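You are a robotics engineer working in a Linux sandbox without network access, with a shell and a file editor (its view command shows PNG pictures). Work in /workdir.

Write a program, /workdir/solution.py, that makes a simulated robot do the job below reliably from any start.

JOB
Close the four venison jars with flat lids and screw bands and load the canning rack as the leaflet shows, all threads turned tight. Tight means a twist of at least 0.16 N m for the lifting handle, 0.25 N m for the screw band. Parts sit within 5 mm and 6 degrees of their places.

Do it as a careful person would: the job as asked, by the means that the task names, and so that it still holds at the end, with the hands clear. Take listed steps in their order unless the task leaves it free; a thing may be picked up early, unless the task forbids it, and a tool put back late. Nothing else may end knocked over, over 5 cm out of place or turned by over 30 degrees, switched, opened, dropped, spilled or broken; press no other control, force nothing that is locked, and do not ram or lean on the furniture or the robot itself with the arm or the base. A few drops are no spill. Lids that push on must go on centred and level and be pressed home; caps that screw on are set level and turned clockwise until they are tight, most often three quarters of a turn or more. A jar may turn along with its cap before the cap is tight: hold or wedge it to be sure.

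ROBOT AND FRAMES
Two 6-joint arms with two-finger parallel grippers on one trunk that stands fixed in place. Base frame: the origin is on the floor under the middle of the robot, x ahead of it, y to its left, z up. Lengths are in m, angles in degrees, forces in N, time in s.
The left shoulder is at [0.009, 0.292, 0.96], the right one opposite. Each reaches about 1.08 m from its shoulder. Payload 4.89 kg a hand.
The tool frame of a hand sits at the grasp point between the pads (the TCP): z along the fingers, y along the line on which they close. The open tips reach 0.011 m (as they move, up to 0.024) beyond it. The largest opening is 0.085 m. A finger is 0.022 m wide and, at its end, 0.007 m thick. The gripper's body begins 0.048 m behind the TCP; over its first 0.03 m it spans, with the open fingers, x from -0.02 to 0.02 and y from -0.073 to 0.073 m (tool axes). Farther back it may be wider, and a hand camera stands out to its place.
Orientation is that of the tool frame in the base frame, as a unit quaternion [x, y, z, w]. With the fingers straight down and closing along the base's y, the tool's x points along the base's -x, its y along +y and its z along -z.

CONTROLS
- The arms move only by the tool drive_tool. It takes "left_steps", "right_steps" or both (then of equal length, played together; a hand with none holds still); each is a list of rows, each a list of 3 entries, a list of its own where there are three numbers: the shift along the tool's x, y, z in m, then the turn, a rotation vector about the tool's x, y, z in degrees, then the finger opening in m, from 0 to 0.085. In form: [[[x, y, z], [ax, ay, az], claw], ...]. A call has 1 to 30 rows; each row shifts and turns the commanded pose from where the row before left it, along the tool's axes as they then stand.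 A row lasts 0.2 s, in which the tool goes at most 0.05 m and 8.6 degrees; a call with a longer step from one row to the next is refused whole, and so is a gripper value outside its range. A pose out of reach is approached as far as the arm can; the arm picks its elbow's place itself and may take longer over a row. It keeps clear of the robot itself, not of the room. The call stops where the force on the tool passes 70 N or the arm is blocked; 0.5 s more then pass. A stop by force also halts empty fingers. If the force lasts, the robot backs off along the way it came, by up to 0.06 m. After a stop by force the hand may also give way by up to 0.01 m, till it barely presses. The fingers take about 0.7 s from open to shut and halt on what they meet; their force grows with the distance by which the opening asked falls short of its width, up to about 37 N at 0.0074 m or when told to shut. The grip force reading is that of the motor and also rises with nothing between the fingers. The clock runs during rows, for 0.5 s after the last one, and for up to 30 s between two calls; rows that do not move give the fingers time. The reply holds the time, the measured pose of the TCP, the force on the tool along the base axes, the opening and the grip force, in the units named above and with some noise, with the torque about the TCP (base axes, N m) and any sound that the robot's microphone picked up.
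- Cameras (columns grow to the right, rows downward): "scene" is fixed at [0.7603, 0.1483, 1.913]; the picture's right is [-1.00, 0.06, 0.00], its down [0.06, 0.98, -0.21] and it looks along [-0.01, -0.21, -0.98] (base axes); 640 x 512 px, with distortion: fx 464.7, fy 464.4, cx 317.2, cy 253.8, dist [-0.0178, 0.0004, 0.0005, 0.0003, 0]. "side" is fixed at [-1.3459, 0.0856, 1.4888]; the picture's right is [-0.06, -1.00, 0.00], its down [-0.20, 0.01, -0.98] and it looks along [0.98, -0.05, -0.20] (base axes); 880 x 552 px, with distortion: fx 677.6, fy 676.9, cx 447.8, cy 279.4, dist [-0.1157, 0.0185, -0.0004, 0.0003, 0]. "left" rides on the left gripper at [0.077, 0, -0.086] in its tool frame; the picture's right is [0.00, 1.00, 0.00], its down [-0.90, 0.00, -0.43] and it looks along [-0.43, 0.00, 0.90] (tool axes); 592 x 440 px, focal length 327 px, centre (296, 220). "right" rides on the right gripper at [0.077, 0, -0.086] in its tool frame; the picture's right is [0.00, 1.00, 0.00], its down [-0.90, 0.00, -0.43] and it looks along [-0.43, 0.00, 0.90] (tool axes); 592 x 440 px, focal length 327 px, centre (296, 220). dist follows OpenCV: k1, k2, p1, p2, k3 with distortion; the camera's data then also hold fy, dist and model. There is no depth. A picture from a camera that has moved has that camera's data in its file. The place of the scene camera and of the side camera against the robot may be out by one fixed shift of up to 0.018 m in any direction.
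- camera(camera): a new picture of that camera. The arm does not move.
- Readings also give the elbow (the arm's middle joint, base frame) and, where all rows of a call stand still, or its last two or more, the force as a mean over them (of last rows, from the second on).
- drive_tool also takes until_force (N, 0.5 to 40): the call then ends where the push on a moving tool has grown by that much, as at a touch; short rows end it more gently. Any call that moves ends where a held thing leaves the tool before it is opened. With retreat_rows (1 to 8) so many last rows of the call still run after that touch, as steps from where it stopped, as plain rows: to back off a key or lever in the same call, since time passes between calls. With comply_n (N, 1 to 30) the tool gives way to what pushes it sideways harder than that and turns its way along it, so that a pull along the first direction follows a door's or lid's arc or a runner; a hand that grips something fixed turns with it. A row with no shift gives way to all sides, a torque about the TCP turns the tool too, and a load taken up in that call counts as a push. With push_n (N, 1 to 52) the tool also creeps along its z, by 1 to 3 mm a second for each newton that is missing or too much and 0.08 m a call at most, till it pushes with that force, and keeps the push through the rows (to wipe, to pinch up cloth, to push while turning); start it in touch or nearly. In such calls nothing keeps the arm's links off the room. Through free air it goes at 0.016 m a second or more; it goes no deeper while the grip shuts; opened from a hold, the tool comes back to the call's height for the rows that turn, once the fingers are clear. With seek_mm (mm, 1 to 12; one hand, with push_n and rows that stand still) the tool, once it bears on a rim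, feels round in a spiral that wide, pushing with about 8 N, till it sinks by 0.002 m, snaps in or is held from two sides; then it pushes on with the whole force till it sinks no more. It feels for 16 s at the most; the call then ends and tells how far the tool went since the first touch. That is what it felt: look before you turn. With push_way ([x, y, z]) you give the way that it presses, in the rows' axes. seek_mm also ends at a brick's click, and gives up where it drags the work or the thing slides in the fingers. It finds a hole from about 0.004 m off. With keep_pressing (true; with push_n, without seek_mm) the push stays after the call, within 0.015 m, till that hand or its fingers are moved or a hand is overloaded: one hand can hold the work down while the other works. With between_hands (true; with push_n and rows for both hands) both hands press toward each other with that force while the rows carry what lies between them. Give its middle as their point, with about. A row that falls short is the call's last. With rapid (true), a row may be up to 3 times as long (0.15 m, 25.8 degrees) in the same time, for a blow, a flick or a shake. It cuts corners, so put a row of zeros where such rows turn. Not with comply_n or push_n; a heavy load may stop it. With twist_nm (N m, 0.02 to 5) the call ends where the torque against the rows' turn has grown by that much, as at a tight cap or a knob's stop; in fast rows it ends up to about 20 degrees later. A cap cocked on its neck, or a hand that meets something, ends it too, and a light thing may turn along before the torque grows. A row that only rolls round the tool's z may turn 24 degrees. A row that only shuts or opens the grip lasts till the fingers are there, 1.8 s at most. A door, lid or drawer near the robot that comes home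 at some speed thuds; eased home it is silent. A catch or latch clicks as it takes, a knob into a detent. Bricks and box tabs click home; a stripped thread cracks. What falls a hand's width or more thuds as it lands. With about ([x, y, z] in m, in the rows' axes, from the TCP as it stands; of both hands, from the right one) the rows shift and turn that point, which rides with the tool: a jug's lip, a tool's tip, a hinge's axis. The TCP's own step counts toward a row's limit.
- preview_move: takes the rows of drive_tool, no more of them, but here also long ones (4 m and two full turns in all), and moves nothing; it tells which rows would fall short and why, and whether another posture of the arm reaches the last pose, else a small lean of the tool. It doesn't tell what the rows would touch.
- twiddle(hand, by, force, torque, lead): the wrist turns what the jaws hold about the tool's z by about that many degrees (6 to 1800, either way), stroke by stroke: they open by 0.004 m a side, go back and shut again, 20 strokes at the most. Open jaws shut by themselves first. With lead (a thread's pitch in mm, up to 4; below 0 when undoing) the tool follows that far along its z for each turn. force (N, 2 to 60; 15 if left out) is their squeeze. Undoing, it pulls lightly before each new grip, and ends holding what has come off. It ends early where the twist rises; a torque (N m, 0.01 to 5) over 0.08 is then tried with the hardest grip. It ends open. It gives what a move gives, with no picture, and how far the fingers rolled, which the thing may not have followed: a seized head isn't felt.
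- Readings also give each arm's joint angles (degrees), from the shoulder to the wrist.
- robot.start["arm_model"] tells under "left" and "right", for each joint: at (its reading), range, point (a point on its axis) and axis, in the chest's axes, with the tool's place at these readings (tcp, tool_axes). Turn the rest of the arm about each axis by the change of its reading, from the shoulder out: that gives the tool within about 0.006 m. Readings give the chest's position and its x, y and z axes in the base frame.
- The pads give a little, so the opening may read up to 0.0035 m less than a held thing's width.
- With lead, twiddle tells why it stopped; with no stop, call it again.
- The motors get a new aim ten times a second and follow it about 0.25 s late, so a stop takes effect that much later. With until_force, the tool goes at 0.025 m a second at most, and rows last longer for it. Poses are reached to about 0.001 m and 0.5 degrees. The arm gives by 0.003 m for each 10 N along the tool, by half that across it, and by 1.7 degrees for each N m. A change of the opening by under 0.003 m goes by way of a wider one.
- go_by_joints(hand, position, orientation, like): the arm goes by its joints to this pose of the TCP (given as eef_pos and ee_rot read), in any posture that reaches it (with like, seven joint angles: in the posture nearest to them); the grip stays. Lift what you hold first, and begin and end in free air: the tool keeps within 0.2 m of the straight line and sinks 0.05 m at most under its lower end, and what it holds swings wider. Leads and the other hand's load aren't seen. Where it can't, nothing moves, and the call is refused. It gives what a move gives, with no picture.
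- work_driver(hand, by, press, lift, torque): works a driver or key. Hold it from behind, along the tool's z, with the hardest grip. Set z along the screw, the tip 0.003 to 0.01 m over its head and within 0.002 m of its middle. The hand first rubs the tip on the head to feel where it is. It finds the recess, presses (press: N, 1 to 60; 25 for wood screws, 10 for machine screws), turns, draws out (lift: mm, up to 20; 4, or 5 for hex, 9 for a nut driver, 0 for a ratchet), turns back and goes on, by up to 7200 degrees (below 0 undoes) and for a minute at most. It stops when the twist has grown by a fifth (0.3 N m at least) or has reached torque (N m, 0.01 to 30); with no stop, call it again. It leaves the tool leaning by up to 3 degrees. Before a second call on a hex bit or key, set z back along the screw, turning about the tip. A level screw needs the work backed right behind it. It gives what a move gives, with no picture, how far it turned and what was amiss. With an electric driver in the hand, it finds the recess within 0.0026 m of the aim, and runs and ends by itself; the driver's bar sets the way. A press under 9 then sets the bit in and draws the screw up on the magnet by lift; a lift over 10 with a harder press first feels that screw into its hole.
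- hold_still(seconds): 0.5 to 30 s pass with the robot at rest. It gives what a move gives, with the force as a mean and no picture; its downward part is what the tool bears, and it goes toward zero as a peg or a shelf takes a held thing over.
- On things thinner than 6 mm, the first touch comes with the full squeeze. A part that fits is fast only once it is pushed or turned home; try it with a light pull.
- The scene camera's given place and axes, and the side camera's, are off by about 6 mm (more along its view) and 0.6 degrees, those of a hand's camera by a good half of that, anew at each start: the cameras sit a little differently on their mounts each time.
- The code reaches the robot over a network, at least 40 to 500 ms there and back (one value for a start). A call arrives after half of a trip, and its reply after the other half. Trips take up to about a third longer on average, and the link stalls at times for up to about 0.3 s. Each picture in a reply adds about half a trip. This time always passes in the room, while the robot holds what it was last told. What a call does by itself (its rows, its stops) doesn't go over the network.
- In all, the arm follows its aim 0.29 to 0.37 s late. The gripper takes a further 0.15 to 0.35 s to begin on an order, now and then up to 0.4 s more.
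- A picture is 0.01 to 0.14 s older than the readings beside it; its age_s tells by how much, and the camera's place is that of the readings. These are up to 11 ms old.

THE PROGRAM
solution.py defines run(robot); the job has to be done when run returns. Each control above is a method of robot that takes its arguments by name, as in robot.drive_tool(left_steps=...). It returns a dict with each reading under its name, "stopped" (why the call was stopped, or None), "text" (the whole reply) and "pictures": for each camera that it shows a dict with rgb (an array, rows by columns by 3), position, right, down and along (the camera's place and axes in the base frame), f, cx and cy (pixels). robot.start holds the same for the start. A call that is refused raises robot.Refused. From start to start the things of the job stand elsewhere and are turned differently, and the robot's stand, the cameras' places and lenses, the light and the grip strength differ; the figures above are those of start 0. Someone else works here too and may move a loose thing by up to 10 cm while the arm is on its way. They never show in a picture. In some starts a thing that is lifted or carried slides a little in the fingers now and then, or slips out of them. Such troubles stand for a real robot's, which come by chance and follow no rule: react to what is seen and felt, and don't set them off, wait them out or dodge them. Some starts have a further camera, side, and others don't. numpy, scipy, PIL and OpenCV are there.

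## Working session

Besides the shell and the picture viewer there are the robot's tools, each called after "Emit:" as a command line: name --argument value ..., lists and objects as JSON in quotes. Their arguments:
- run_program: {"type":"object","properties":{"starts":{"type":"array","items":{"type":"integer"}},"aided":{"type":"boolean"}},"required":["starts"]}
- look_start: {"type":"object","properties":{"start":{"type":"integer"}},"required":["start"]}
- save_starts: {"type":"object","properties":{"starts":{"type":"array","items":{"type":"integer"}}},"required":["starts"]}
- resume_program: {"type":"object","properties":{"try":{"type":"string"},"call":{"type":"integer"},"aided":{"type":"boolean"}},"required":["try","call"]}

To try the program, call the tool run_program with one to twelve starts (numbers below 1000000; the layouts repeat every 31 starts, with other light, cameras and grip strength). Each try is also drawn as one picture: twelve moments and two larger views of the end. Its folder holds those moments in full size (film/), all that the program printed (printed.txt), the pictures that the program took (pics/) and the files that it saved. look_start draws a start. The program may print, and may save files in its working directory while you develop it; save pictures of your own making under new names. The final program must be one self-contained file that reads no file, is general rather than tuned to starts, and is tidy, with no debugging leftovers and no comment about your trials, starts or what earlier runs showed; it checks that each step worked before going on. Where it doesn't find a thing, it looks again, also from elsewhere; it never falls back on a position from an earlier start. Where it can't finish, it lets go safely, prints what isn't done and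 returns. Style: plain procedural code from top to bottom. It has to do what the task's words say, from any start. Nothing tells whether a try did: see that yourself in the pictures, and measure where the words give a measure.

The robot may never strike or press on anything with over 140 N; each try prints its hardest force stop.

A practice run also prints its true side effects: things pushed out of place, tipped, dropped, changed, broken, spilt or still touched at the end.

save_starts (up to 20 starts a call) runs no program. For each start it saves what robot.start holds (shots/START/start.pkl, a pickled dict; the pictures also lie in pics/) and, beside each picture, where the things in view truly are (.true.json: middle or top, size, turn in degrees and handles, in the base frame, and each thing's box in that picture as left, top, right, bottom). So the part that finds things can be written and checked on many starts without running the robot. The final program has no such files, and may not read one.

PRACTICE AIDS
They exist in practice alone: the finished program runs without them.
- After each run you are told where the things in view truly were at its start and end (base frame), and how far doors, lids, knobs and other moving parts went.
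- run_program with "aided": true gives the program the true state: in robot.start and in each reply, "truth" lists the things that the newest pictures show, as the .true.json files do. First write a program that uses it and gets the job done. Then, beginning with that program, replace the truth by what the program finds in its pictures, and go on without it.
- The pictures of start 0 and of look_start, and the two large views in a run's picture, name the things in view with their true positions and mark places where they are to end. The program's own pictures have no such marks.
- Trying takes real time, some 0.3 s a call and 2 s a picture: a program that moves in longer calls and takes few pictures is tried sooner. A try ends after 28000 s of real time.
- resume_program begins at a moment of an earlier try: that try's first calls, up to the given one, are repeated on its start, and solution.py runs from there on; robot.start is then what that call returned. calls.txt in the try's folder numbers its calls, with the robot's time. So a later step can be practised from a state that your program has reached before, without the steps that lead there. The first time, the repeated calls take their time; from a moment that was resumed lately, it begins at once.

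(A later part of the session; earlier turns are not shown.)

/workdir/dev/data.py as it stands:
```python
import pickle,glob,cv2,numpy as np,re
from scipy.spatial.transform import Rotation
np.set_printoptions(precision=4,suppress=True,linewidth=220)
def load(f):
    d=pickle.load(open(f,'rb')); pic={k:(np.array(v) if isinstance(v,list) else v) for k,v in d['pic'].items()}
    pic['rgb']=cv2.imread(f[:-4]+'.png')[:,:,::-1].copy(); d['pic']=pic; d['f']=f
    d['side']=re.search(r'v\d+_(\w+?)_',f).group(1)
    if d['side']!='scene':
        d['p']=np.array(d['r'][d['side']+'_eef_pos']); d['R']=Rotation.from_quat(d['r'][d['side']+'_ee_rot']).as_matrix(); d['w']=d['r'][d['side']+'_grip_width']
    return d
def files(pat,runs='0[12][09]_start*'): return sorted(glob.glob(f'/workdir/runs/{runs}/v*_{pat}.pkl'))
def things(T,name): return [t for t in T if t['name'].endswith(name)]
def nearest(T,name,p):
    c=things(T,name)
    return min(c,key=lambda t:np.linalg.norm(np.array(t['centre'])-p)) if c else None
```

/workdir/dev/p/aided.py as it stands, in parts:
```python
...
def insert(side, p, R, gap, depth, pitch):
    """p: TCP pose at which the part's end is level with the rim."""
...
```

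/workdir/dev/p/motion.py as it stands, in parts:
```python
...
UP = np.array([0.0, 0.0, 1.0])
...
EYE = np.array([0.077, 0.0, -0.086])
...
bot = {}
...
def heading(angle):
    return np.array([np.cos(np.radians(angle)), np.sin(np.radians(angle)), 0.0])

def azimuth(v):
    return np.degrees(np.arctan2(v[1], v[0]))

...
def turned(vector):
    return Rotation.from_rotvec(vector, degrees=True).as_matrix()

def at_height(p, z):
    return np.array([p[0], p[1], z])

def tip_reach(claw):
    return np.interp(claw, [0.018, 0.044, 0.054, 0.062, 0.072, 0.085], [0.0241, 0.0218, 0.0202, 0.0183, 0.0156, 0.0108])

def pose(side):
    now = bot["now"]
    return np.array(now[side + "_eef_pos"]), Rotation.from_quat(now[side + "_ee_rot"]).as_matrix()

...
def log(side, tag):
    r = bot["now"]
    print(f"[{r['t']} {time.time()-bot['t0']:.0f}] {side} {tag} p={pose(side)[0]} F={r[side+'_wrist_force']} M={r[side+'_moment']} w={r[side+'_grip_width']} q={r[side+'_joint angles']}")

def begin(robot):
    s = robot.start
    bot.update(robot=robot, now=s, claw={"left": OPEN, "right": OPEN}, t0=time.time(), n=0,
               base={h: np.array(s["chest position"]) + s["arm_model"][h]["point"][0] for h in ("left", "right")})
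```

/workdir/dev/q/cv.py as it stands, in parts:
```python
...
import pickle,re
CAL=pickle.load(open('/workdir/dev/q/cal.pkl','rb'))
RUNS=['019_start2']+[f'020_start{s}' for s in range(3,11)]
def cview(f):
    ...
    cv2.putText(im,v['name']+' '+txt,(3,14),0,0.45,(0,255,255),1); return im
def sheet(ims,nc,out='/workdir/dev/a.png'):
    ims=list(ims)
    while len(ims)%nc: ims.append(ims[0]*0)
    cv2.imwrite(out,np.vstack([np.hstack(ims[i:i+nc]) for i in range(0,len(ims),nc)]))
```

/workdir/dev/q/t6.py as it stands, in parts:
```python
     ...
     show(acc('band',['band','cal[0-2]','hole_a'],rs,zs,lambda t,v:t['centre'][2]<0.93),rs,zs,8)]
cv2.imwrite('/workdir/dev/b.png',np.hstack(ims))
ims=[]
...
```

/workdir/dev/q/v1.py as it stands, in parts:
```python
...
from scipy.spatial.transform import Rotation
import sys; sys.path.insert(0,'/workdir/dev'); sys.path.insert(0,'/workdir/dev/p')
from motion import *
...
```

```bash
cd /workdir/dev/p; cat > vision.py <<'EOF'

# ---------------------------------------------------------------- pictures

def prepare(picture, camera):
    """A picture with its camera's geometry and a mask of what the fingers leave free."""
    light = cv2.GaussianBlur(np.log(np.asarray(picture["rgb"], np.float32) + 25), (0, 0), 0.6)
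    view = {"light": light, "median": float(np.median(light)), "eye": np.array(picture["position"]),
            "axes": np.array([picture["right"], picture["down"], picture["along"]]).T,
            "f": np.array([picture["f"], picture.get("fy", picture["f"])]),
            "middle": np.array([picture["cx"], picture["cy"]]),
            "barrel": picture["dist"][0] if "dist" in picture else 0.0}
    hidden = np.zeros(light.shape[:2], np.uint8)
    if camera in SIDES:
        p, R = pose(camera)[0], view["axes"] @ LENS.T
        view = remount({**view, "eye": p + R @ EYE}, bot["mount"][camera])
        gap, tip = width(camera) / 2, tip_reach(width(camera))
        for x, ys, zs in [(0.011, (gap, gap + 0.007), (tip - 0.040, tip)),
                          (0.011, (gap, gap + 0.014), (tip - 0.050, tip - 0.007)),
                          (0.020, (gap - 0.005, gap + 0.034), (-0.070, tip - 0.039)),
                          (0.020, (0.0, 0.073), (-0.080, -0.046))]:
            for sign in (1, -1):
                corners = np.array([[a, sign * b, c] for a in (-x, x) for b in ys for c in zs])
                cv2.fillConvexPoly(hidden, cv2.convexHull(project(view, p + corners @ R.T).astype(np.int32)), 1)
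    view["free"] = 1.0 - cv2.dilate(hidden, np.ones((7, 7), np.uint8)).astype(np.float32)
    return view


def remount(view, mount):
    return {**view, "eye": view["eye"] + view["axes"] @ mount[:3], "axes": view["axes"] @ turned(mount[3:])}


def project(view, points):
    local = (points - view["eye"]) @ view["axes"]
    flat = local[..., :2] / np.maximum(local[..., 2:], 1e-3)
    bulge = 1 + view["barrel"] * np.minimum((flat ** 2).sum(-1, keepdims=True), 2)
    return view["middle"] + view["f"] * flat * bulge


def sample(image, pixels):
    pixels = np.clip(pixels, -9, 9999).astype(np.float32)
    return cv2.remap(image, pixels[..., 0], pixels[..., 1], cv2.INTER_LINEAR)


def colour_match(kind, view, pixels):
    """How well these pixels have the colour of this kind of thing, from 0 to 1."""
    light = sample(view["light"], pixels)
    red, yellow = light[..., 0] - light[..., 1], light[..., 1] - light[..., 2]
    dark = view["median"] - light.mean(-1)
    grey = np.minimum((0.19 - red) / 0.06, (0.30 - yellow) / 0.08)
    match = {"jar": np.minimum((red - 0.09) / 0.12, (0.24 - yellow) / 0.08), "band": (yellow - 0.35) / 0.2,
             "handle": np.minimum(grey, (dark - 0.25) / 0.2)}.get(kind, grey)
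    return np.clip(match, 0, 1)


# ---------------------------------------------------------------- models of the things

def thing(kind, at, axes=np.eye(3)):
    """A thing's pose: its middle, and its axes with z pointing to its top."""
    return {"kind": kind, "at": np.array(at, float), "axes": axes}


def ring(radius, z, count=48):
    """A circle as short strokes, each a pair of points."""
    angle = (np.arange(count)[:, None] + [-0.05, 0.05]) * 2 * np.pi / count
    return np.stack([radius * np.cos(angle), radius * np.sin(angle), z + 0 * angle], -1)


def tube(radius, low, high, eye, count=48, faces=True):
    """The edges of a cylinder round z that show from the eye."""
    away = max(np.hypot(eye[0], eye[1]), 1e-6)
    strokes = []
    for z, face_shows in ((low, eye[2] < low), (high, eye[2] > high)):
        edge = ring(radius, z, count)
        near = edge[:, 0, :2] @ eye[:2] > radius ** 2
        strokes.append(edge[near != face_shows] if not faces else edge[near | face_shows])
    if away > 1.2 * radius:
        steps = int((high - low) / 0.003 * away / np.linalg.norm(eye)) + 1
        z = low + (high - low) * (np.arange(steps)[:, None, None] + [[0.45], [0.55]]) / steps
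        spread = np.degrees(np.arccos(radius / away))
        strokes += [radius * heading(azimuth(eye) + turn) + z * UP for turn in (spread, -spread)]
    return np.concatenate(strokes)


def outline(kind, eye):
    """The edges that a thing shows to the eye, both in the thing's own frame."""
    if kind == "rack":
        strokes = [ring(0.104, 0, 96)] + [ring(0.032, 0) + 0.065 * heading(90 * k) for k in range(4)]
    elif kind == "jar":
        strokes = [tube(0.0235, -0.0385, 0.0205, eye), tube(0.030, -0.043, 0.024, eye, faces=False),
                   ring(0.023, 0.046), ring(0.0257, 0.046)]
    elif kind == "lid":
        strokes = [ring(0.0271, 0.002), ring(0.022, 0.0025), ring(0.0189, -0.0005)]
    elif kind == "band":
        strokes = [ring(0.0226, 0.0065), ring(0.0293, 0.0075), tube(0.031, -0.008, 0.005, eye, faces=False)]
    elif kind == "handle":
        across = turned([0, 90, 0])
        bar = tube(0.0098, -0.028, 0.028, (eye - 0.051 * UP) @ across, 16, faces=False)
        strokes = [tube(0.008, -0.060, -0.044, eye, 24), tube(0.006, -0.040, 0.038, eye, 0),
                   bar @ across.T + 0.051 * UP]
    else:
        strokes = [ring(0.128, 0, 120)]
    return np.concatenate(strokes)


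def patches(kind):
    """Points of a thing, in its own frame, at which its colour shows."""
    if kind == "jar":
        return np.concatenate([ring(r, z, 12)[:, 0] for r, z in ((0.008, 0.02), (0.017, 0.02), (0.012, -0.005))])
    if kind == "handle":
        return np.array([[x, 0, z] for x in np.linspace(-0.023, 0.023, 9) for z in (0.047, 0.055)])
    return ring(*{"band": (0.026, 0.007), "lid": (0.014, 0), "rack": (0.022, 0), "bowl": (0.11, 0)}[kind])[:, 0]


# ---------------------------------------------------------------- finding and measuring

def find_edges(view, strokes, reach):
    """For each stroke (in pixels): the likeliest edge across it, its normal, its weight, and whether it shows."""
    middle, along = strokes.mean(1), strokes[:, 1] - strokes[:, 0]
    along = along / np.maximum(np.linalg.norm(along, axis=1, keepdims=True), 1e-9)
    normal = along[:, ::-1] * [1, -1]
    offset = np.arange(-2.5 * reach - 2, 2.5 * reach + 2.1, 0.5)
    pixels = middle[:, None] + offset[:, None] * normal[:, None]
    light = sum(sample(view["light"], pixels + k * along[:, None]) for k in (-2, -1, 0, 1, 2)) / 5
    free = sample(view["free"], pixels) > 0.99
    step = np.linalg.norm(light[:, 2:] - light[:, :-2], axis=2) * (free[:, 2:] & free[:, :-2])
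    before, here, after = step[:, :-2], step[:, 1:-1], step[:, 2:]
    peak = (here >= before) & (here > after) & (before > 0) & (after > 0)
    place = peak * (offset[2:-2] + 0.25 * (after - before) / np.maximum(2 * here - before - after, 1e-6))
    strength = here ** 2 / (here ** 2 + (0.5 * step.max(1, keepdims=True)) ** 2 + 0.025 ** 2)
    weight = peak * strength * np.exp(-0.5 * (place / reach) ** 2)
    best = np.arange(len(weight)), weight.argmax(1)
    shows = sample(view["free"], middle[:, None])[:, 0] > 0.99
    return middle + place[best][:, None] * normal, normal, weight[best] * shows, shows


def fit(guess, views, leeway, frame=np.eye(3), reaches=(5, 4, 3, 2, 1.5, 1, 1)):
    """Moves a thing till its outline lies on the edges in the views.

    leeway: how far it may shift and turn along the frame's axes; six more let the camera's mount change too.
    The result also holds how well the edges and the colour agree.
    """
    def moved(u):
        x = np.r_[u * leeway, np.zeros(6)]
        return {**guess, "at": guess["at"] + frame @ x[:3], "axes": turned(frame @ x[3:6]) @ guess["axes"],
                "mount": x[6:12]}

    def drawn(u, shapes):
        part = moved(u)
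        return [project(remount(view, part["mount"]), part["at"] + shape @ part["axes"].T)
                for view, shape in zip(views, shapes)]

    u = np.zeros(len(leeway))
    for reach in reaches:
        part = moved(u)
        shapes = [outline(part["kind"], (view["eye"] - part["at"]) @ part["axes"]) for view in views]
        edges = [find_edges(view, strokes, reach) for view, strokes in zip(views, drawn(u, shapes))]
        at, normal, weight, shows = map(np.concatenate, zip(*edges))
        misses = np.array([((np.concatenate(drawn(u + step, shapes)).mean(1) - at) * normal).sum(1)
                           for step in np.vstack([0 * u, 0.01 * np.eye(len(u))])])
        slope, change = (misses[1:] - misses[0]) / 0.01, 0 * u
        for _ in range(5):
            trusted = slope * weight / (1 + ((misses[0] + change @ slope) / (0.5 * reach)) ** 2)
            change = -np.linalg.solve(trusted @ slope.T + 2 * np.eye(len(u)), trusted @ misses[0] + 2 * u)
        u = u + change
    spots = list(zip(views, drawn(u, [patches(guess["kind"])[None]] * len(views))))
    colour = np.concatenate([colour_match(guess["kind"], view, pixels) for view, pixels in spots], 1)
    free = np.concatenate([sample(view["free"], pixels) for view, pixels in spots], 1)
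    return {**moved(u), "edges": weight.sum() / max(shows.sum(), 0.5 * len(shows)),
            "colour": (colour * free).sum() / max(free.sum(), 0.5 * free.size)}


def seek(view, kind, attitudes, centre, half, count=1, grain=0.002):
    """Slides a thing's plan over a square round centre; gives its likeliest poses there."""
    plane = np.median((patches(kind) @ attitudes[0].T)[:, 2])
    plans = [outline(kind, 9 * axes[2]) @ axes.T for axes in attitudes]
    plans = [plan[np.abs(plan[:, 0, 2] - plane) < 0.022] for plan in plans]
    size = int(max(np.abs(plan[..., :2]).max() for plan in plans) / grain) + 2
    steps = grain * np.arange(-int(half / grain) - size, int(half / grain) + size + 1)
    grid = centre + np.stack(np.meshgrid(steps, steps, [0.0], indexing="ij"), -1)[:, :, 0]
    pixels = project(view, grid + plane * UP)
    free = cv2.erode((sample(view["free"], pixels) > 0.99).astype(np.float32), np.ones((5, 5)))
    blur = max(0.6 * grain * view["f"][0] / np.linalg.norm(centre - view["eye"]), 0.3)
    light = sample(cv2.GaussianBlur(view["light"], (0, 0), blur), pixels)
    gx, gy = cv2.Sobel(light, -1, 0, 1) / 8, cv2.Sobel(light, -1, 1, 0) / 8
    scale = free / ((gx ** 2 + gy ** 2).sum(2) + 0.015 ** 2)
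    cosines, sines = (cv2.GaussianBlur(f.sum(2) * scale, (0, 0), 0.7) for f in (gx ** 2 - gy ** 2, 2 * gx * gy))
    colour = colour_match(kind, view, pixels).astype(np.float32) * free

    def gather(field, points, values=1.0):
        stencil = np.zeros((2 * size + 1,) * 2, np.float32)
        np.add.at(stencil, tuple(np.round(points[:, :2] / grain).astype(int).T + size), values)
        return cv2.matchTemplate(field, stencil, cv2.TM_CCORR) / len(points)

    scores = []
    for axes, plan in zip(attitudes, plans):
        points, angle = plan.mean(1), 2 * np.radians(azimuth((plan[:, 1] - plan[:, 0]).T))
        edges = -gather(cosines, points, np.cos(angle)) - gather(sines, points, np.sin(angle))
        scores.append(edges / np.maximum(gather(free, points), 0.7) * gather(colour, patches(kind) @ axes.T))
    score, best, grid = np.max(scores, 0), np.argmax(scores, 0), grid[size:-size, size:-size]
    found = []
    while len(found) < count and score.max() > 0.1:
        cell = np.unravel_index(score.argmax(), score.shape)
        found.append({**thing(kind, grid[cell], attitudes[best[cell]]), "score": score[cell]})
        score[np.linalg.norm(grid - grid[cell], axis=2) < 0.04] = 0
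    return found
EOF
cd ../q; cat > cv2_.py <<'EOF'
import sys; sys.path.insert(0,'/workdir/dev'); sys.path.insert(0,'/workdir/dev/p')
import pickle,re,time
exec(open('/workdir/dev/p/motion.py').read())
SIDES=('left','right'); LENS = np.array([[0, 1, 0], [-0.9026, 0, -0.4305], [-0.4305, 0, 0.9026]]).T
def width(side): return bot['now'][side+'_grip_width']
exec(open('/workdir/dev/p/vision.py').read())
from data import load, files, things, nearest
np.set_printoptions(legacy='1.25',precision=2)
CAL=pickle.load(open('/workdir/dev/q/cal.pkl','rb'))
RUNS=['019_start2']+[f'020_start{s}' for s in range(3,11)]
def cview(f):
    run=f.split('/')[-2]; d=load(f); bot['now']=d['r']
    bot['mount']={s:CAL[run,s][4:] for s in SIDES}
    v=prepare(d['pic'],d['side']); v['d']=d; v['rgb']=d['pic']['rgb']; v['run']=run; v['name']=run[-6:]+' '+f.split('/')[-1][:-4]; return v
def draw(view, parts, scale=1):
    im = cv2.resize(view["rgb"][:, :, ::-1].astype(np.uint8), None, fx=scale, fy=scale, interpolation=cv2.INTER_CUBIC)
    for p in parts:
        o=project(view,p['at']+outline(p['kind'],(view['eye']-p['at'])@p['axes'])@p['axes'].T)
        for u, v in o.mean(1): cv2.circle(im, (int((u + .5) * scale), int((v + .5) * scale)), 1, (0, 255, 0), -1)
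        if 'edges' in p: u,v=project(view,p['at'])*scale; cv2.putText(im,f"{p['edges']:.2f} {p['colour']:.2f}",(int(u)-30,int(v)),0,0.45,(255,255,0),1)
    cv2.putText(im,view['name'],(3,14),0,0.45,(0,255,255),1)
    return im
def crop(v,parts,c,half=110,scale=3,txt=''):
    im=draw(v,parts,scale); u=project(v,np.array(c,float))
    M=np.float32([[1,0,-(u[0]-half)*scale],[0,1,-(u[1]-half)*scale]])
    im=cv2.warpAffine(im,M,(int(2*half*scale),)*2)
    cv2.putText(im,v['name']+' '+txt,(3,14),0,0.45,(0,255,255),1); return im
def sheet(ims,nc,out='/workdir/dev/a.png'):
    ims=list(ims)
    while len(ims)%nc: ims.append(ims[0]*0)
    cv2.imwrite(out,np.vstack([np.hstack(ims[i:i+nc]) for i in range(0,len(ims),nc)]))
def lying(yaw): return turned(yaw*UP)@turned([0,90,0])@turned([0,0,90])
EOF
cat > t9.py <<'EOF'
from cv2_ import *
import collections
res=collections.defaultdict(list); ims=[]
for run in RUNS:
  for kind,tags,z,att,lee in (('jar',['jar'],0.96,[np.eye(3)],[.005,.005,1e-5,1e-3,1e-3,1e-3]),('jar',['lidover','jarin'],0.966,[np.eye(3)],[.005,.005,1e-5,1e-3,1e-3,1e-3]),
        ('lid',['lid'],0.928,[np.eye(3)],[.005,.005,.01,1e-3,1e-3,1e-3]),('band',['band'],0.922,[np.eye(3)],[.005,.005,.01,1e-3,1e-3,1e-3]),
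        ('lid',['lidon','bandover'],1.0115,[np.eye(3)],[.005,.005,.01,1e-3,1e-3,1e-3]),('band',['bandon','banddone'],1.01,[np.eye(3)],[.005,.005,.01,1e-3,1e-3,1e-3]),
        ('handle',['handle','handlenear','jar'],0.923,[lying(a) for a in range(0,360,6)],[.005,.005,1e-5,1e-3,1e-3,5])):
    for tag in tags:
      for f in files(tag,run):
        v=cview(f); d=v['d']; aim=v['eye']+v['axes'][:,2]*(z-v['eye'][2])/v['axes'][2,2]
        t=nearest(d['truth'],kind,aim)
        if t is None or abs(t['centre'][2]-z)>0.012 or np.linalg.norm(t['centre']-aim)>0.09 or (t['tilt']>2 and kind!='handle'): continue
        c=np.array(t['centre']); t0=time.time()
        g=seek(v,kind,att,at_height(c,z)+[0.011,-0.007,0],0.035)
        if not g: print('MISS',kind,v['name']); ims.append(crop(v,[],c,110,1.5)); continue
        p=fit(g[0],[v],lee); e=(p['at']-c)*1000
        res[kind,tag].append(np.r_[e,g[0]['score'],p['edges'],p['colour'],time.time()-t0])
        if np.abs(e[:2]).max()>1.5 or p['edges']<0.35: print(kind,v['name'],e,round(g[0]['score'],2),round(p['edges'],2),round(p['colour'],2)); ims.append(crop(v,[p],c,110,1.5))
for k,a in res.items():
    a=np.array(a); print(k,len(a),'med',np.median(a,0),'sd',a[:,:3].std(0),'min',a[:,3:6].min(0))
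sheet(ims[:24],6)
EOF
time python t9.py
```

```text
band start2 v070_right_banddone [ 1.49 -1.6  -1.69] 0.58 0.58 1.0
MISS jar start3 v056_right_lidover
band start3 v081_right_bandon [ 0.01 -3.14 -8.16] 0.61 0.36 0.67
handle start3 v084_left_handle [ 1.36 -1.7  -0.  ] 0.58 0.43 1.0
MISS jar start4 v056_right_lidover
jar start4 v025_left_jarin [-1.75 -0.48  0.  ] 0.55 0.38 0.92
band start4 v081_right_bandon [-1.87  0.58  8.83] 0.52 0.42 0.76
handle start4 v084_left_handle [ 1.09 -1.59 -0.  ] 0.58 0.45 0.83
handle start4 v085_left_handlenear [ -7.6  -12.06   0.  ] 0.18 0.19 0.63
jar start5 v026_left_jar [2.29 0.25 0.  ] 0.67 0.34 0.82
jar start6 v025_left_jarin [-2.15 -0.09  0.  ] 0.59 0.37 1.0
jar start6 v031_left_jarin [-1.76  1.11  0.  ] 0.63 0.39 0.91
band start6 v075_right_bandon [-1.6   0.08 -4.51] 0.71 0.55 0.8
handle start6 v084_left_handle [ 2.16 -1.14 -0.  ] 0.58 0.47 1.0
handle start6 v085_left_handlenear [-24.65  16.8   -0.  ] 0.24 0.23 1.0
MISS jar start7 v052_right_lidover
MISS jar start7 v057_right_lidover
band start7 v076_right_bandon [-1.98 -1.93 -5.96] 0.76 0.37 0.71
band start7 v082_right_bandon [-1.31 -3.46 -9.06] 0.6 0.37 0.61
handle start8 v084_left_handle [ 1.81 -1.   -0.  ] 0.58 0.45 1.0
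handle start8 v085_left_handlenear [-2.34 -3.34  0.  ] 0.47 0.43 0.9
handle start9 v084_left_handle [ 1.39 -2.02 -0.  ] 0.57 0.46 1.0
handle start9 v085_left_handlenear [-2.58 -4.44  0.  ] 0.47 0.38 0.88
jar tart10 v032_left_jarin [-2.75  0.2   0.  ] 0.6 0.37 0.93
handle tart10 v085_left_handle [ 1.55 -0.68 -0.  ] 0.57 0.39 1.0
handle tart10 v086_left_handlenear [-2.64 -3.97  0.  ] 0.53 0.44 0.98
('jar', 'jar') 37 med [ 0.12 -0.09 -0.    0.67  0.54  0.89  0.04] sd [0.52 0.39 0.  ] min [0.34 0.34 0.8 ]
('jar', 'lidover') 29 med [ 0.29  0.17 -0.    0.75  0.52  0.98  0.03] sd [0.37 0.38 0.  ] min [0.63 0.44 0.85]
('jar', 'jarin') 32 med [-0.   -0.04 -0.    0.61  0.51  0.9   0.04] sd [0.82 0.4  0.  ] min [0.55 0.37 0.78]
('lid', 'lid') 36 med [0.19 0.16 1.65 0.73 0.73 1.   0.02] sd [0.37 0.32 0.26] min [0.67 0.66 1.  ]
('band', 'band') 36 med [ 0.12  0.01 -1.43  0.91  0.59  1.    0.03] sd [0.39 0.35 0.55] min [0.81 0.54 0.88]
('lid', 'lidon') 36 med [0.11 0.14 1.62 0.79 0.75 1.   0.02] sd [0.48 0.37 1.25] min [0.7  0.65 1.  ]
('lid', 'bandover') 36 med [0.01 0.26 1.47 0.83 0.74 1.   0.03] sd [0.46 0.51 1.37] min [0.73 0.47 1.  ]
('band', 'bandon') 36 med [-0.49  0.21 -4.99  0.62  0.54  0.72  0.03] sd [0.62 1.   2.84] min [0.46 0.36 0.54]
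('band', 'banddone') 36 med [ 0.05 -0.42 -1.2   0.89  0.67  1.    0.03] sd [0.45 0.5  0.67] min [0.53 0.4  0.91]
('handle', 'handle') 9 med [ 1.39 -1.14 -0.    0.58  0.45  1.    0.24] sd [0.76 0.74 0.  ] min [0.57 0.39 0.83]
('handle', 'handlenear') 9 med [-2.34 -0.85  0.    0.47  0.44  0.9   0.24] sd [7.73 7.2  0.  ] min [0.18 0.19 0.63]
real	0m21.810s
user	0m20.929s
sys	0m0.465s
```

View /workdir/dev/a.png

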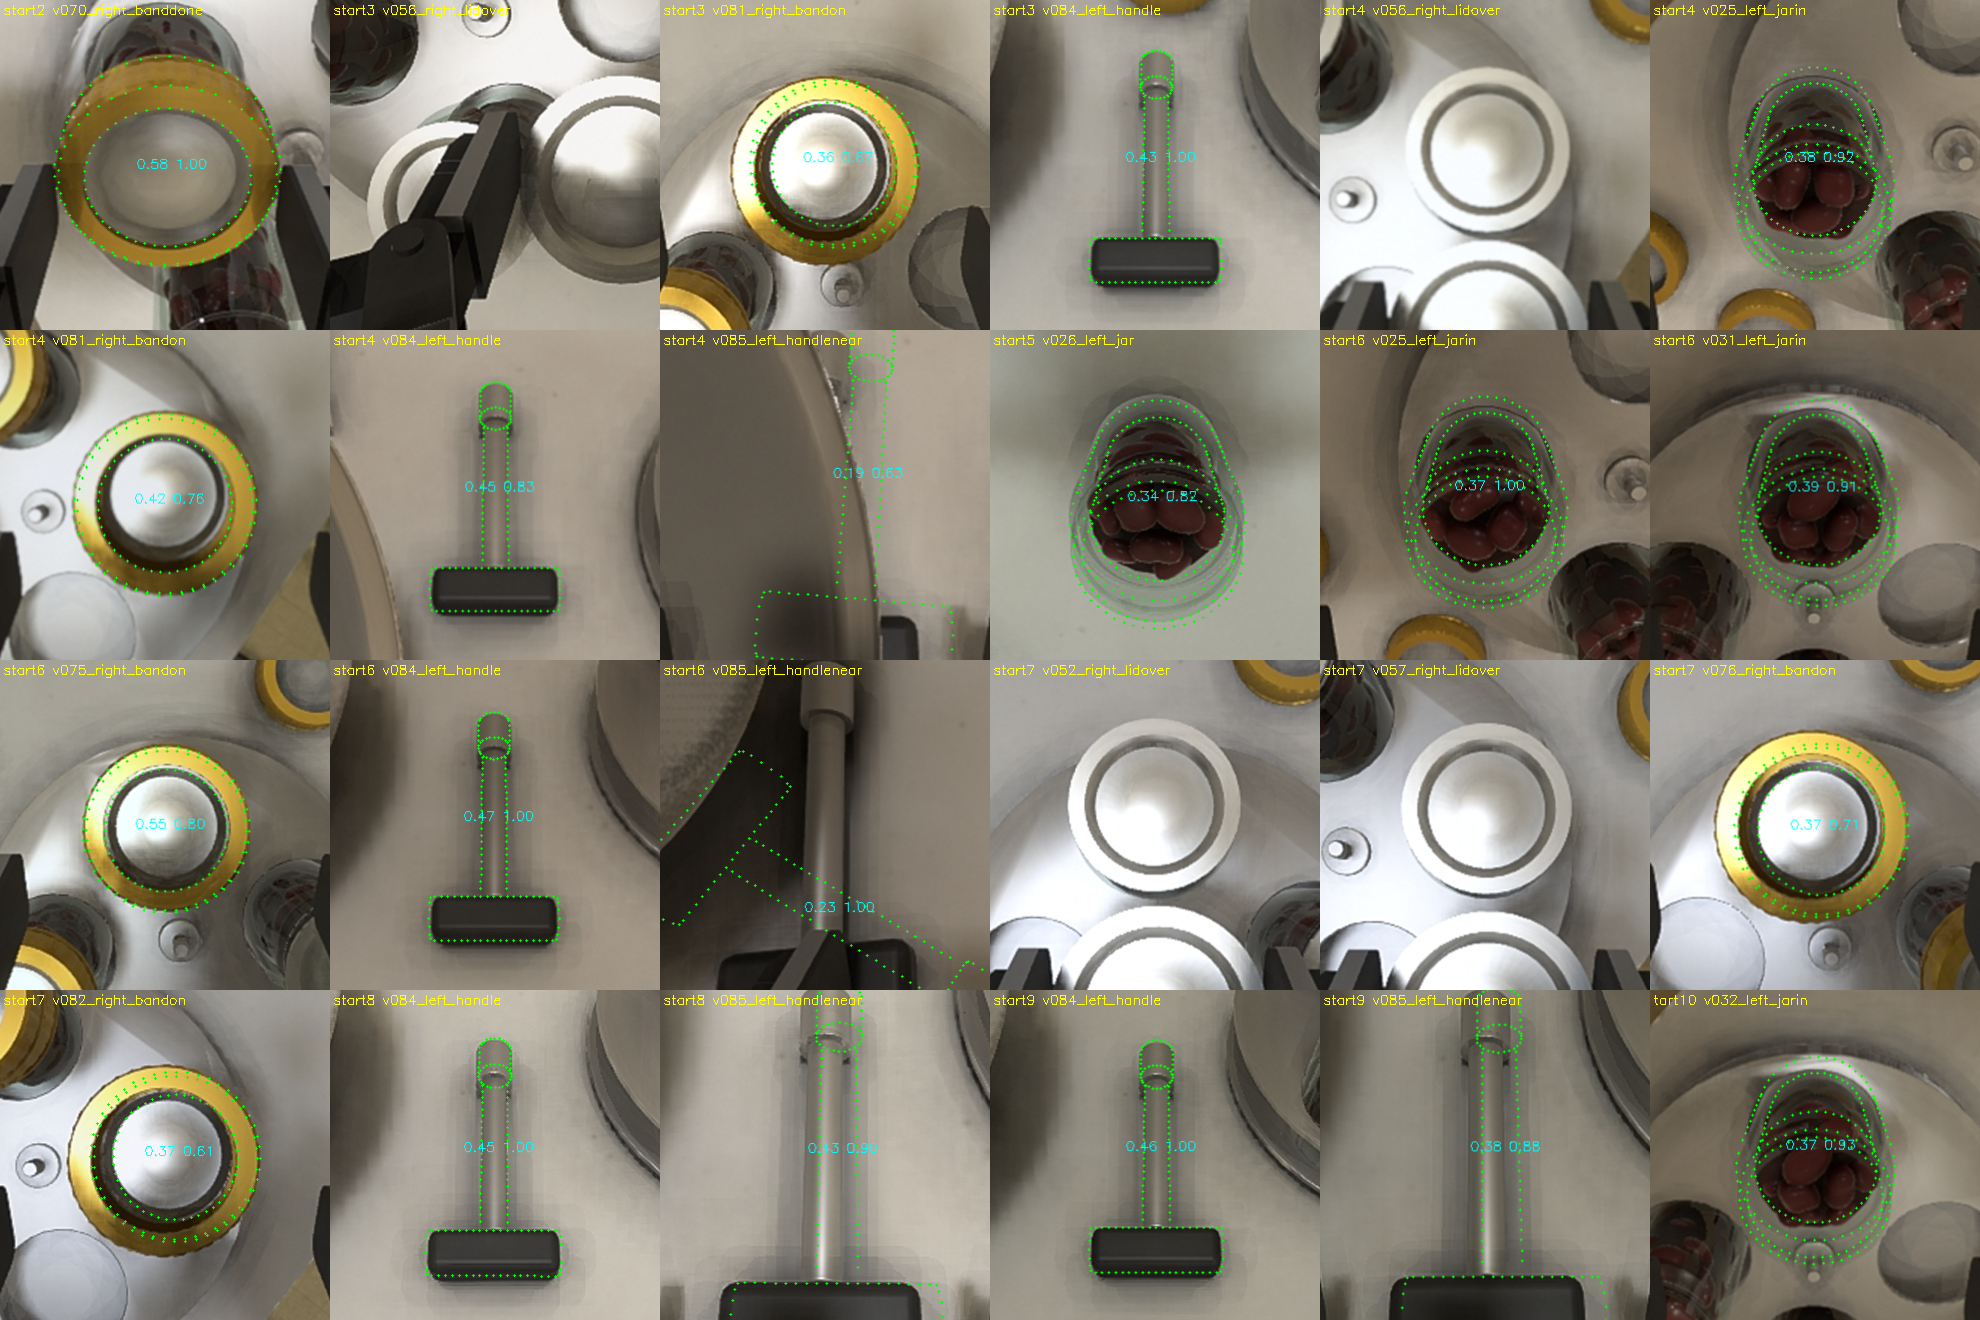

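```bash
cd /workdir/dev/p; python - <<'EOF'
s=open('vision.py').read()
s=s.replace('''def seek(view,''','''def measure(guess, views, leeway, frame=np.eye(3)):
    """Like fit, but begun from several poses round the guess, since neighbouring edges look alike."""
    best = fit(guess, views, leeway, frame)
    for around in (guess, best):
        for step in np.diag(leeway)[np.array(leeway) > 0]:
            for x in (0.4 * step, -0.4 * step):
                start = thing(guess["kind"], around["at"] + frame @ x[:3], turned(frame @ x[3:]) @ around["axes"])
                best = max(best, fit(start, views, leeway, frame, (3, 2, 1.5, 1, 1)), key=lambda part: part["edges"])
    return best


def seek(view,''')
open('vision.py','w').write(s)
EOF
cd ../q; sed -i 's/1e-5/0/g; s/1e-3/0/g; s/p=fit(g/p=measure(g/; s/range(0,360,6)/range(0,360,4)/' t9.py; time python t9.py
cat > t10.py <<'EOF'
from cv2_ import *
import collections
res=collections.defaultdict(list); ims=[]
L=turned([0,180,0])
for run in RUNS:
  for kind,tags,at,ax,lee in (('jar',['jarheld','hole_a','hole_b','hole_c'],[0,0,.022],L,[.005,.001,.005,0,4,0]),
        ('lid',['lidheld','lidover','lidclose'],[-.010,0,.0185],None,[.005,.001,.005,0,4,0]),('band',['bandheld','bandover','bandclose'],[-.008,0,.0135],None,[.005,.001,.005,0,4,0]),
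        ('handle',['handleheld','handleup','handleover','handlestud'],[.030,0,.050],turned([0,225,0])@turned([0,0,90]),[.004,.001,.004,1,3,1])):
    for tag in tags:
      for f in files(tag,run):
        v=cview(f); d=v['d']; p,R=d['p'],d['R']
        if not 0.05<d['w']<0.065: continue
        t=nearest(d['truth'],kind,p+R@at)
        if t is None: continue
        c=np.array(t['centre']); t0=time.time()
        g=thing(kind,p+R@at,np.eye(3) if ax is None else R@ax)
        q=measure(g,[v],lee,R); e=(q['at']-c)*1000; et=e@R
        tilt=np.degrees(np.arccos(q['axes'][2,2]))
        res[kind,tag].append(np.r_[np.hypot(e[0],e[1]),et,tilt-t['tilt'],q['edges'],q['colour'],time.time()-t0])
        if np.hypot(e[0],e[1])>1.6 or q['edges']<0.35: print(kind,v['name'],et,round(tilt,1),t['tilt'],round(q['edges'],2),round(q['colour'],2)); ims.append(crop(v,[q],c,130,1.25))
for k,a in res.items():
    a=np.array(a); print(k,len(a),'med',np.median(a,0),'sd',a[:,1:5].std(0),'min',a[:,5:7].min(0))
sheet(ims[:24],6,'/workdir/dev/b.png')
EOF
time python t10.py | tail -50
```

```text
band start2 v070_right_banddone [ 1.49 -1.6  -1.69] 0.58 0.58 1.0
handle start2 v084_left_handle [ 5.61 -5.77  0.  ] 0.59 0.45 1.0
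MISS jar start3 v056_right_lidover
handle start3 v084_left_handle [ 1.4  -1.68  0.  ] 0.58 0.44 1.0
MISS jar start4 v056_right_lidover
handle start4 v084_left_handle [ 3.95 -6.39  0.  ] 0.58 0.48 1.0
handle start4 v085_left_handlenear [-3.66 -5.84  0.  ] 0.19 0.29 0.49
band start6 v075_right_bandon [-1.6  -0.03 -4.74] 0.71 0.55 0.8
handle start6 v084_left_handle [ 6.2  -5.49  0.  ] 0.58 0.47 1.0
handle start6 v085_left_handlenear [-26.62  16.67   0.  ] 0.24 0.23 1.0
MISS jar start7 v052_right_lidover
MISS jar start7 v057_right_lidover
band start7 v076_right_bandon [-1.34 -2.18 -5.88] 0.76 0.37 0.73
handle start8 v084_left_handle [ 1.82 -1.02  0.  ] 0.58 0.45 1.0
handle start9 v084_left_handle [ 1.36 -2.04  0.  ] 0.57 0.46 1.0
handle tart10 v085_left_handle [ 5.87 -5.37  0.  ] 0.57 0.44 1.0
('jar', 'jar') 37 med [ 0.07 -0.07  0.    0.67  0.54  0.89  0.18] sd [0.39 0.4  0.  ] min [0.34 0.48 0.75]
('jar', 'lidover') 29 med [0.38 0.14 0.   0.75 0.52 0.98 0.15] sd [0.34 0.37 0.  ] min [0.63 0.44 0.85]
('jar', 'jarin') 32 med [ 0.08 -0.03  0.    0.61  0.51  0.9   0.16] sd [0.39 0.36 0.  ] min [0.55 0.44 0.78]
('lid', 'lid') 36 med [0.2  0.16 1.67 0.73 0.73 1.   0.18] sd [0.37 0.32 0.26] min [0.67 0.67 1.  ]
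('band', 'band') 36 med [ 0.12  0.01 -1.41  0.91  0.59  1.    0.17] sd [0.39 0.35 0.53] min [0.81 0.54 0.88]
('lid', 'lidon') 36 med [0.11 0.14 1.62 0.79 0.75 1.   0.17] sd [0.48 0.37 1.27] min [0.7  0.66 1.  ]
('lid', 'bandover') 36 med [0.01 0.26 1.46 0.83 0.74 1.   0.17] sd [0.46 0.51 1.39] min [0.73 0.47 1.  ]
('band', 'bandon') 36 med [-0.3   0.02 -2.53  0.62  0.58  0.73  0.17] sd [0.59 0.59 3.68] min [0.46 0.37 0.55]
('band', 'banddone') 36 med [ 0.04 -0.41 -1.24  0.89  0.67  1.    0.17] sd [0.43 0.49 0.59] min [0.53 0.4  0.92]
('handle', 'handle') 9 med [ 1.82 -2.04  0.    0.58  0.45  1.    0.46] sd [2.4  2.53 0.  ] min [0.57 0.41 1.  ]
('handle', 'handlenear') 9 med [ 0.69 -0.8   0.    0.48  0.47  0.9   0.51] sd [8.56 5.88 0.  ] min [0.19 0.23 0.49]
handle start5 v087_left_handleup [ 2.13  0.54 -0.06] 1.3 0 0.56 1.0
handle start5 v088_left_handleover [ 2.14  0.47 -0.48] 1.6 0 0.54 1.0
handle start5 v089_left_handlestud [ 2.32  0.3  -1.17] 1.4 0 0.57 1.0
handle start7 v088_left_handleup [ -2.01   0.4  -11.18] 2.6 2 0.35 0.5
handle start7 v089_left_handleover [ -0.16   0.17 -12.7 ] 0.7 2 0.32 0.5
handle start7 v090_left_handlestud [  3.79   0.41 -13.34] 0.5 1 0.3 0.5
handle start9 v088_left_handleover [ 2.26 -0.25 -0.09] 1.7 0 0.57 1.0
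handle start9 v089_left_handlestud [ 1.88 -0.52 -0.87] 1.8 0 0.56 1.0
handle tart10 v090_left_handlestud [ 1.88  0.42 -0.48] 0.7 0 0.56 1.0
('jar', 'jarheld') 32 med [ 0.83 -0.71 -0.14  1.03  0.53  0.49  0.7   0.31] sd [0.38 0.34 0.59 0.36] min [0.42 0.55]
('jar', 'hole_a') 32 med [ 0.65 -0.44 -0.13  0.92  0.46  0.49  0.7   0.31] sd [0.37 0.45 0.63 0.46] min [0.44 0.59]
('jar', 'hole_b') 32 med [ 0.52 -0.22 -0.17  0.99  0.51  0.49  0.71  0.31] sd [0.41 0.37 0.55 0.34] min [0.43 0.59]
('jar', 'hole_c') 32 med [ 0.79 -0.56 -0.04  0.86  0.48  0.48  0.72  0.3 ] sd [0.5  0.41 0.7  0.52] min [0.45 0.57]
('lid', 'lidheld') 36 med [ 0.56  0.66 -0.18 -0.65 -0.34  0.71  1.    0.19] sd [0.41 0.37 0.49 1.05] min [0.65 1.  ]
('lid', 'lidover') 36 med [ 0.47  0.74 -0.09 -0.73 -0.46  0.73  1.    0.19] sd [0.37 0.39 0.32 0.45] min [0.67 1.  ]
('lid', 'lidclose') 36 med [ 0.53  0.6  -0.28 -0.61 -0.5   0.72  1.    0.19] sd [0.33 0.35 0.37 0.59] min [0.66 1.  ]
('band', 'bandheld') 36 med [ 0.46  0.23 -0.11  0.02  0.63  0.6   0.89  0.21] sd [0.36 0.33 0.62 0.62] min [0.54 0.77]
('band', 'bandover') 36 med [ 0.55 -0.03 -0.33  0.07  0.51  0.62  0.81  0.22] sd [0.42 0.39 0.36 0.52] min [0.58 0.71]
('band', 'bandclose') 36 med [ 0.56 -0.04 -0.23  0.16  0.87  0.62  0.8   0.21] sd [0.4  0.39 0.44 0.57] min [0.59 0.72]
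('handle', 'handleheld') 7 med [ 0.74  1.85  0.19 -0.87 -0.98  0.55  0.89  0.33] sd [0.6  0.25 0.5  1.29] min [0.52 0.78]
('handle', 'handleup') 7 med [ 1.2   1.23  0.3  -0.14  0.96  0.57  1.    0.33] sd [1.26 0.25 3.87 0.39] min [0.35 0.5 ]
('handle', 'handleover') 7 med [ 1.48  1.14  0.17 -0.55  1.12  0.56  1.    0.33] sd [0.74 0.43 4.29 0.96] min [0.32 0.5 ]
('handle', 'handlestud') 7 med [ 1.73  1.88 -0.02 -0.49  0.73  0.56  1.    0.31] sd [0.77 0.38 4.51 0.71] min [0.3 0.5]
real	1m13.946s
user	1m10.815s
sys	0m0.401s

real	1m43.912s
user	1m41.440s
sys	0m0.444s
```

```bash
cd /workdir/dev/q; cat > t11.py <<'EOF'
from cv2_ import *
ims=[]
for run,pats in (('020_start5',['handle','handlenear','banddone','handlestud','handlestand','handletop']),('020_start9',['handle','handlenear','hole_b'])):
  for tag in pats:
    v=cview(files(tag,run)[0]); t=things(v['d']['truth'],'handle')[0]; print(tag,t)
    ax=lying(t['yaw']+90) if t['tilt']>45 else turned(t['yaw']*UP)
    ims.append(crop(v,[thing('handle',t['centre'],ax)],t['centre'],125,2.5))
sheet(ims,3)
EOF
python t11.py
```

```text
handle {'name': 'lifting handle', 'centre': [0.652, 0.114, 0.923], 'size': [0.056, 0.018, 0.12], 'yaw': 42.0, 'tilt': 90, 'foot_top_z': [0.914, 0.932]}
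handlenear {'name': 'lifting handle', 'centre': [0.652, 0.114, 0.923], 'size': [0.056, 0.018, 0.12], 'yaw': 42.0, 'tilt': 90, 'foot_top_z': [0.914, 0.932]}
banddone {'name': 'lifting handle', 'centre': [0.652, 0.114, 0.923], 'size': [0.056, 0.018, 0.12], 'yaw': 42.0, 'tilt': 90, 'foot_top_z': [0.914, 0.932]}
handlestud {'name': 'lifting handle', 'centre': [0.564, -0.016, 1.055], 'size': [0.056, 0.018, 0.12], 'yaw': -133.0, 'tilt': 0, 'foot_top_z': [0.995, 1.115]}
handlestand {'name': 'lifting handle', 'centre': [0.565, -0.015, 1.013], 'size': [0.056, 0.018, 0.12], 'yaw': -134.0, 'tilt': 0, 'foot_top_z': [0.953, 1.073]}
handletop {'name': 'lifting handle', 'centre': [0.565, -0.015, 1.013], 'size': [0.056, 0.018, 0.12], 'yaw': -134.0, 'tilt': 0, 'foot_top_z': [0.953, 1.073]}
handle {'name': 'lifting handle', 'centre': [0.681, 0.242, 0.923], 'size': [0.056, 0.018, 0.12], 'yaw': 43.0, 'tilt': 90, 'foot_top_z': [0.914, 0.932]}
handlenear {'name': 'lifting handle', 'centre': [0.681, 0.242, 0.923], 'size': [0.056, 0.018, 0.12], 'yaw': 43.0, 'tilt': 90, 'foot_top_z': [0.914, 0.932]}
hole_b {'name': 'lifting handle', 'centre': [0.681, 0.242, 0.923], 'size': [0.056, 0.018, 0.12], 'yaw': 43.0, 'tilt': 90, 'foot_top_z': [0.914, 0.932]}
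```

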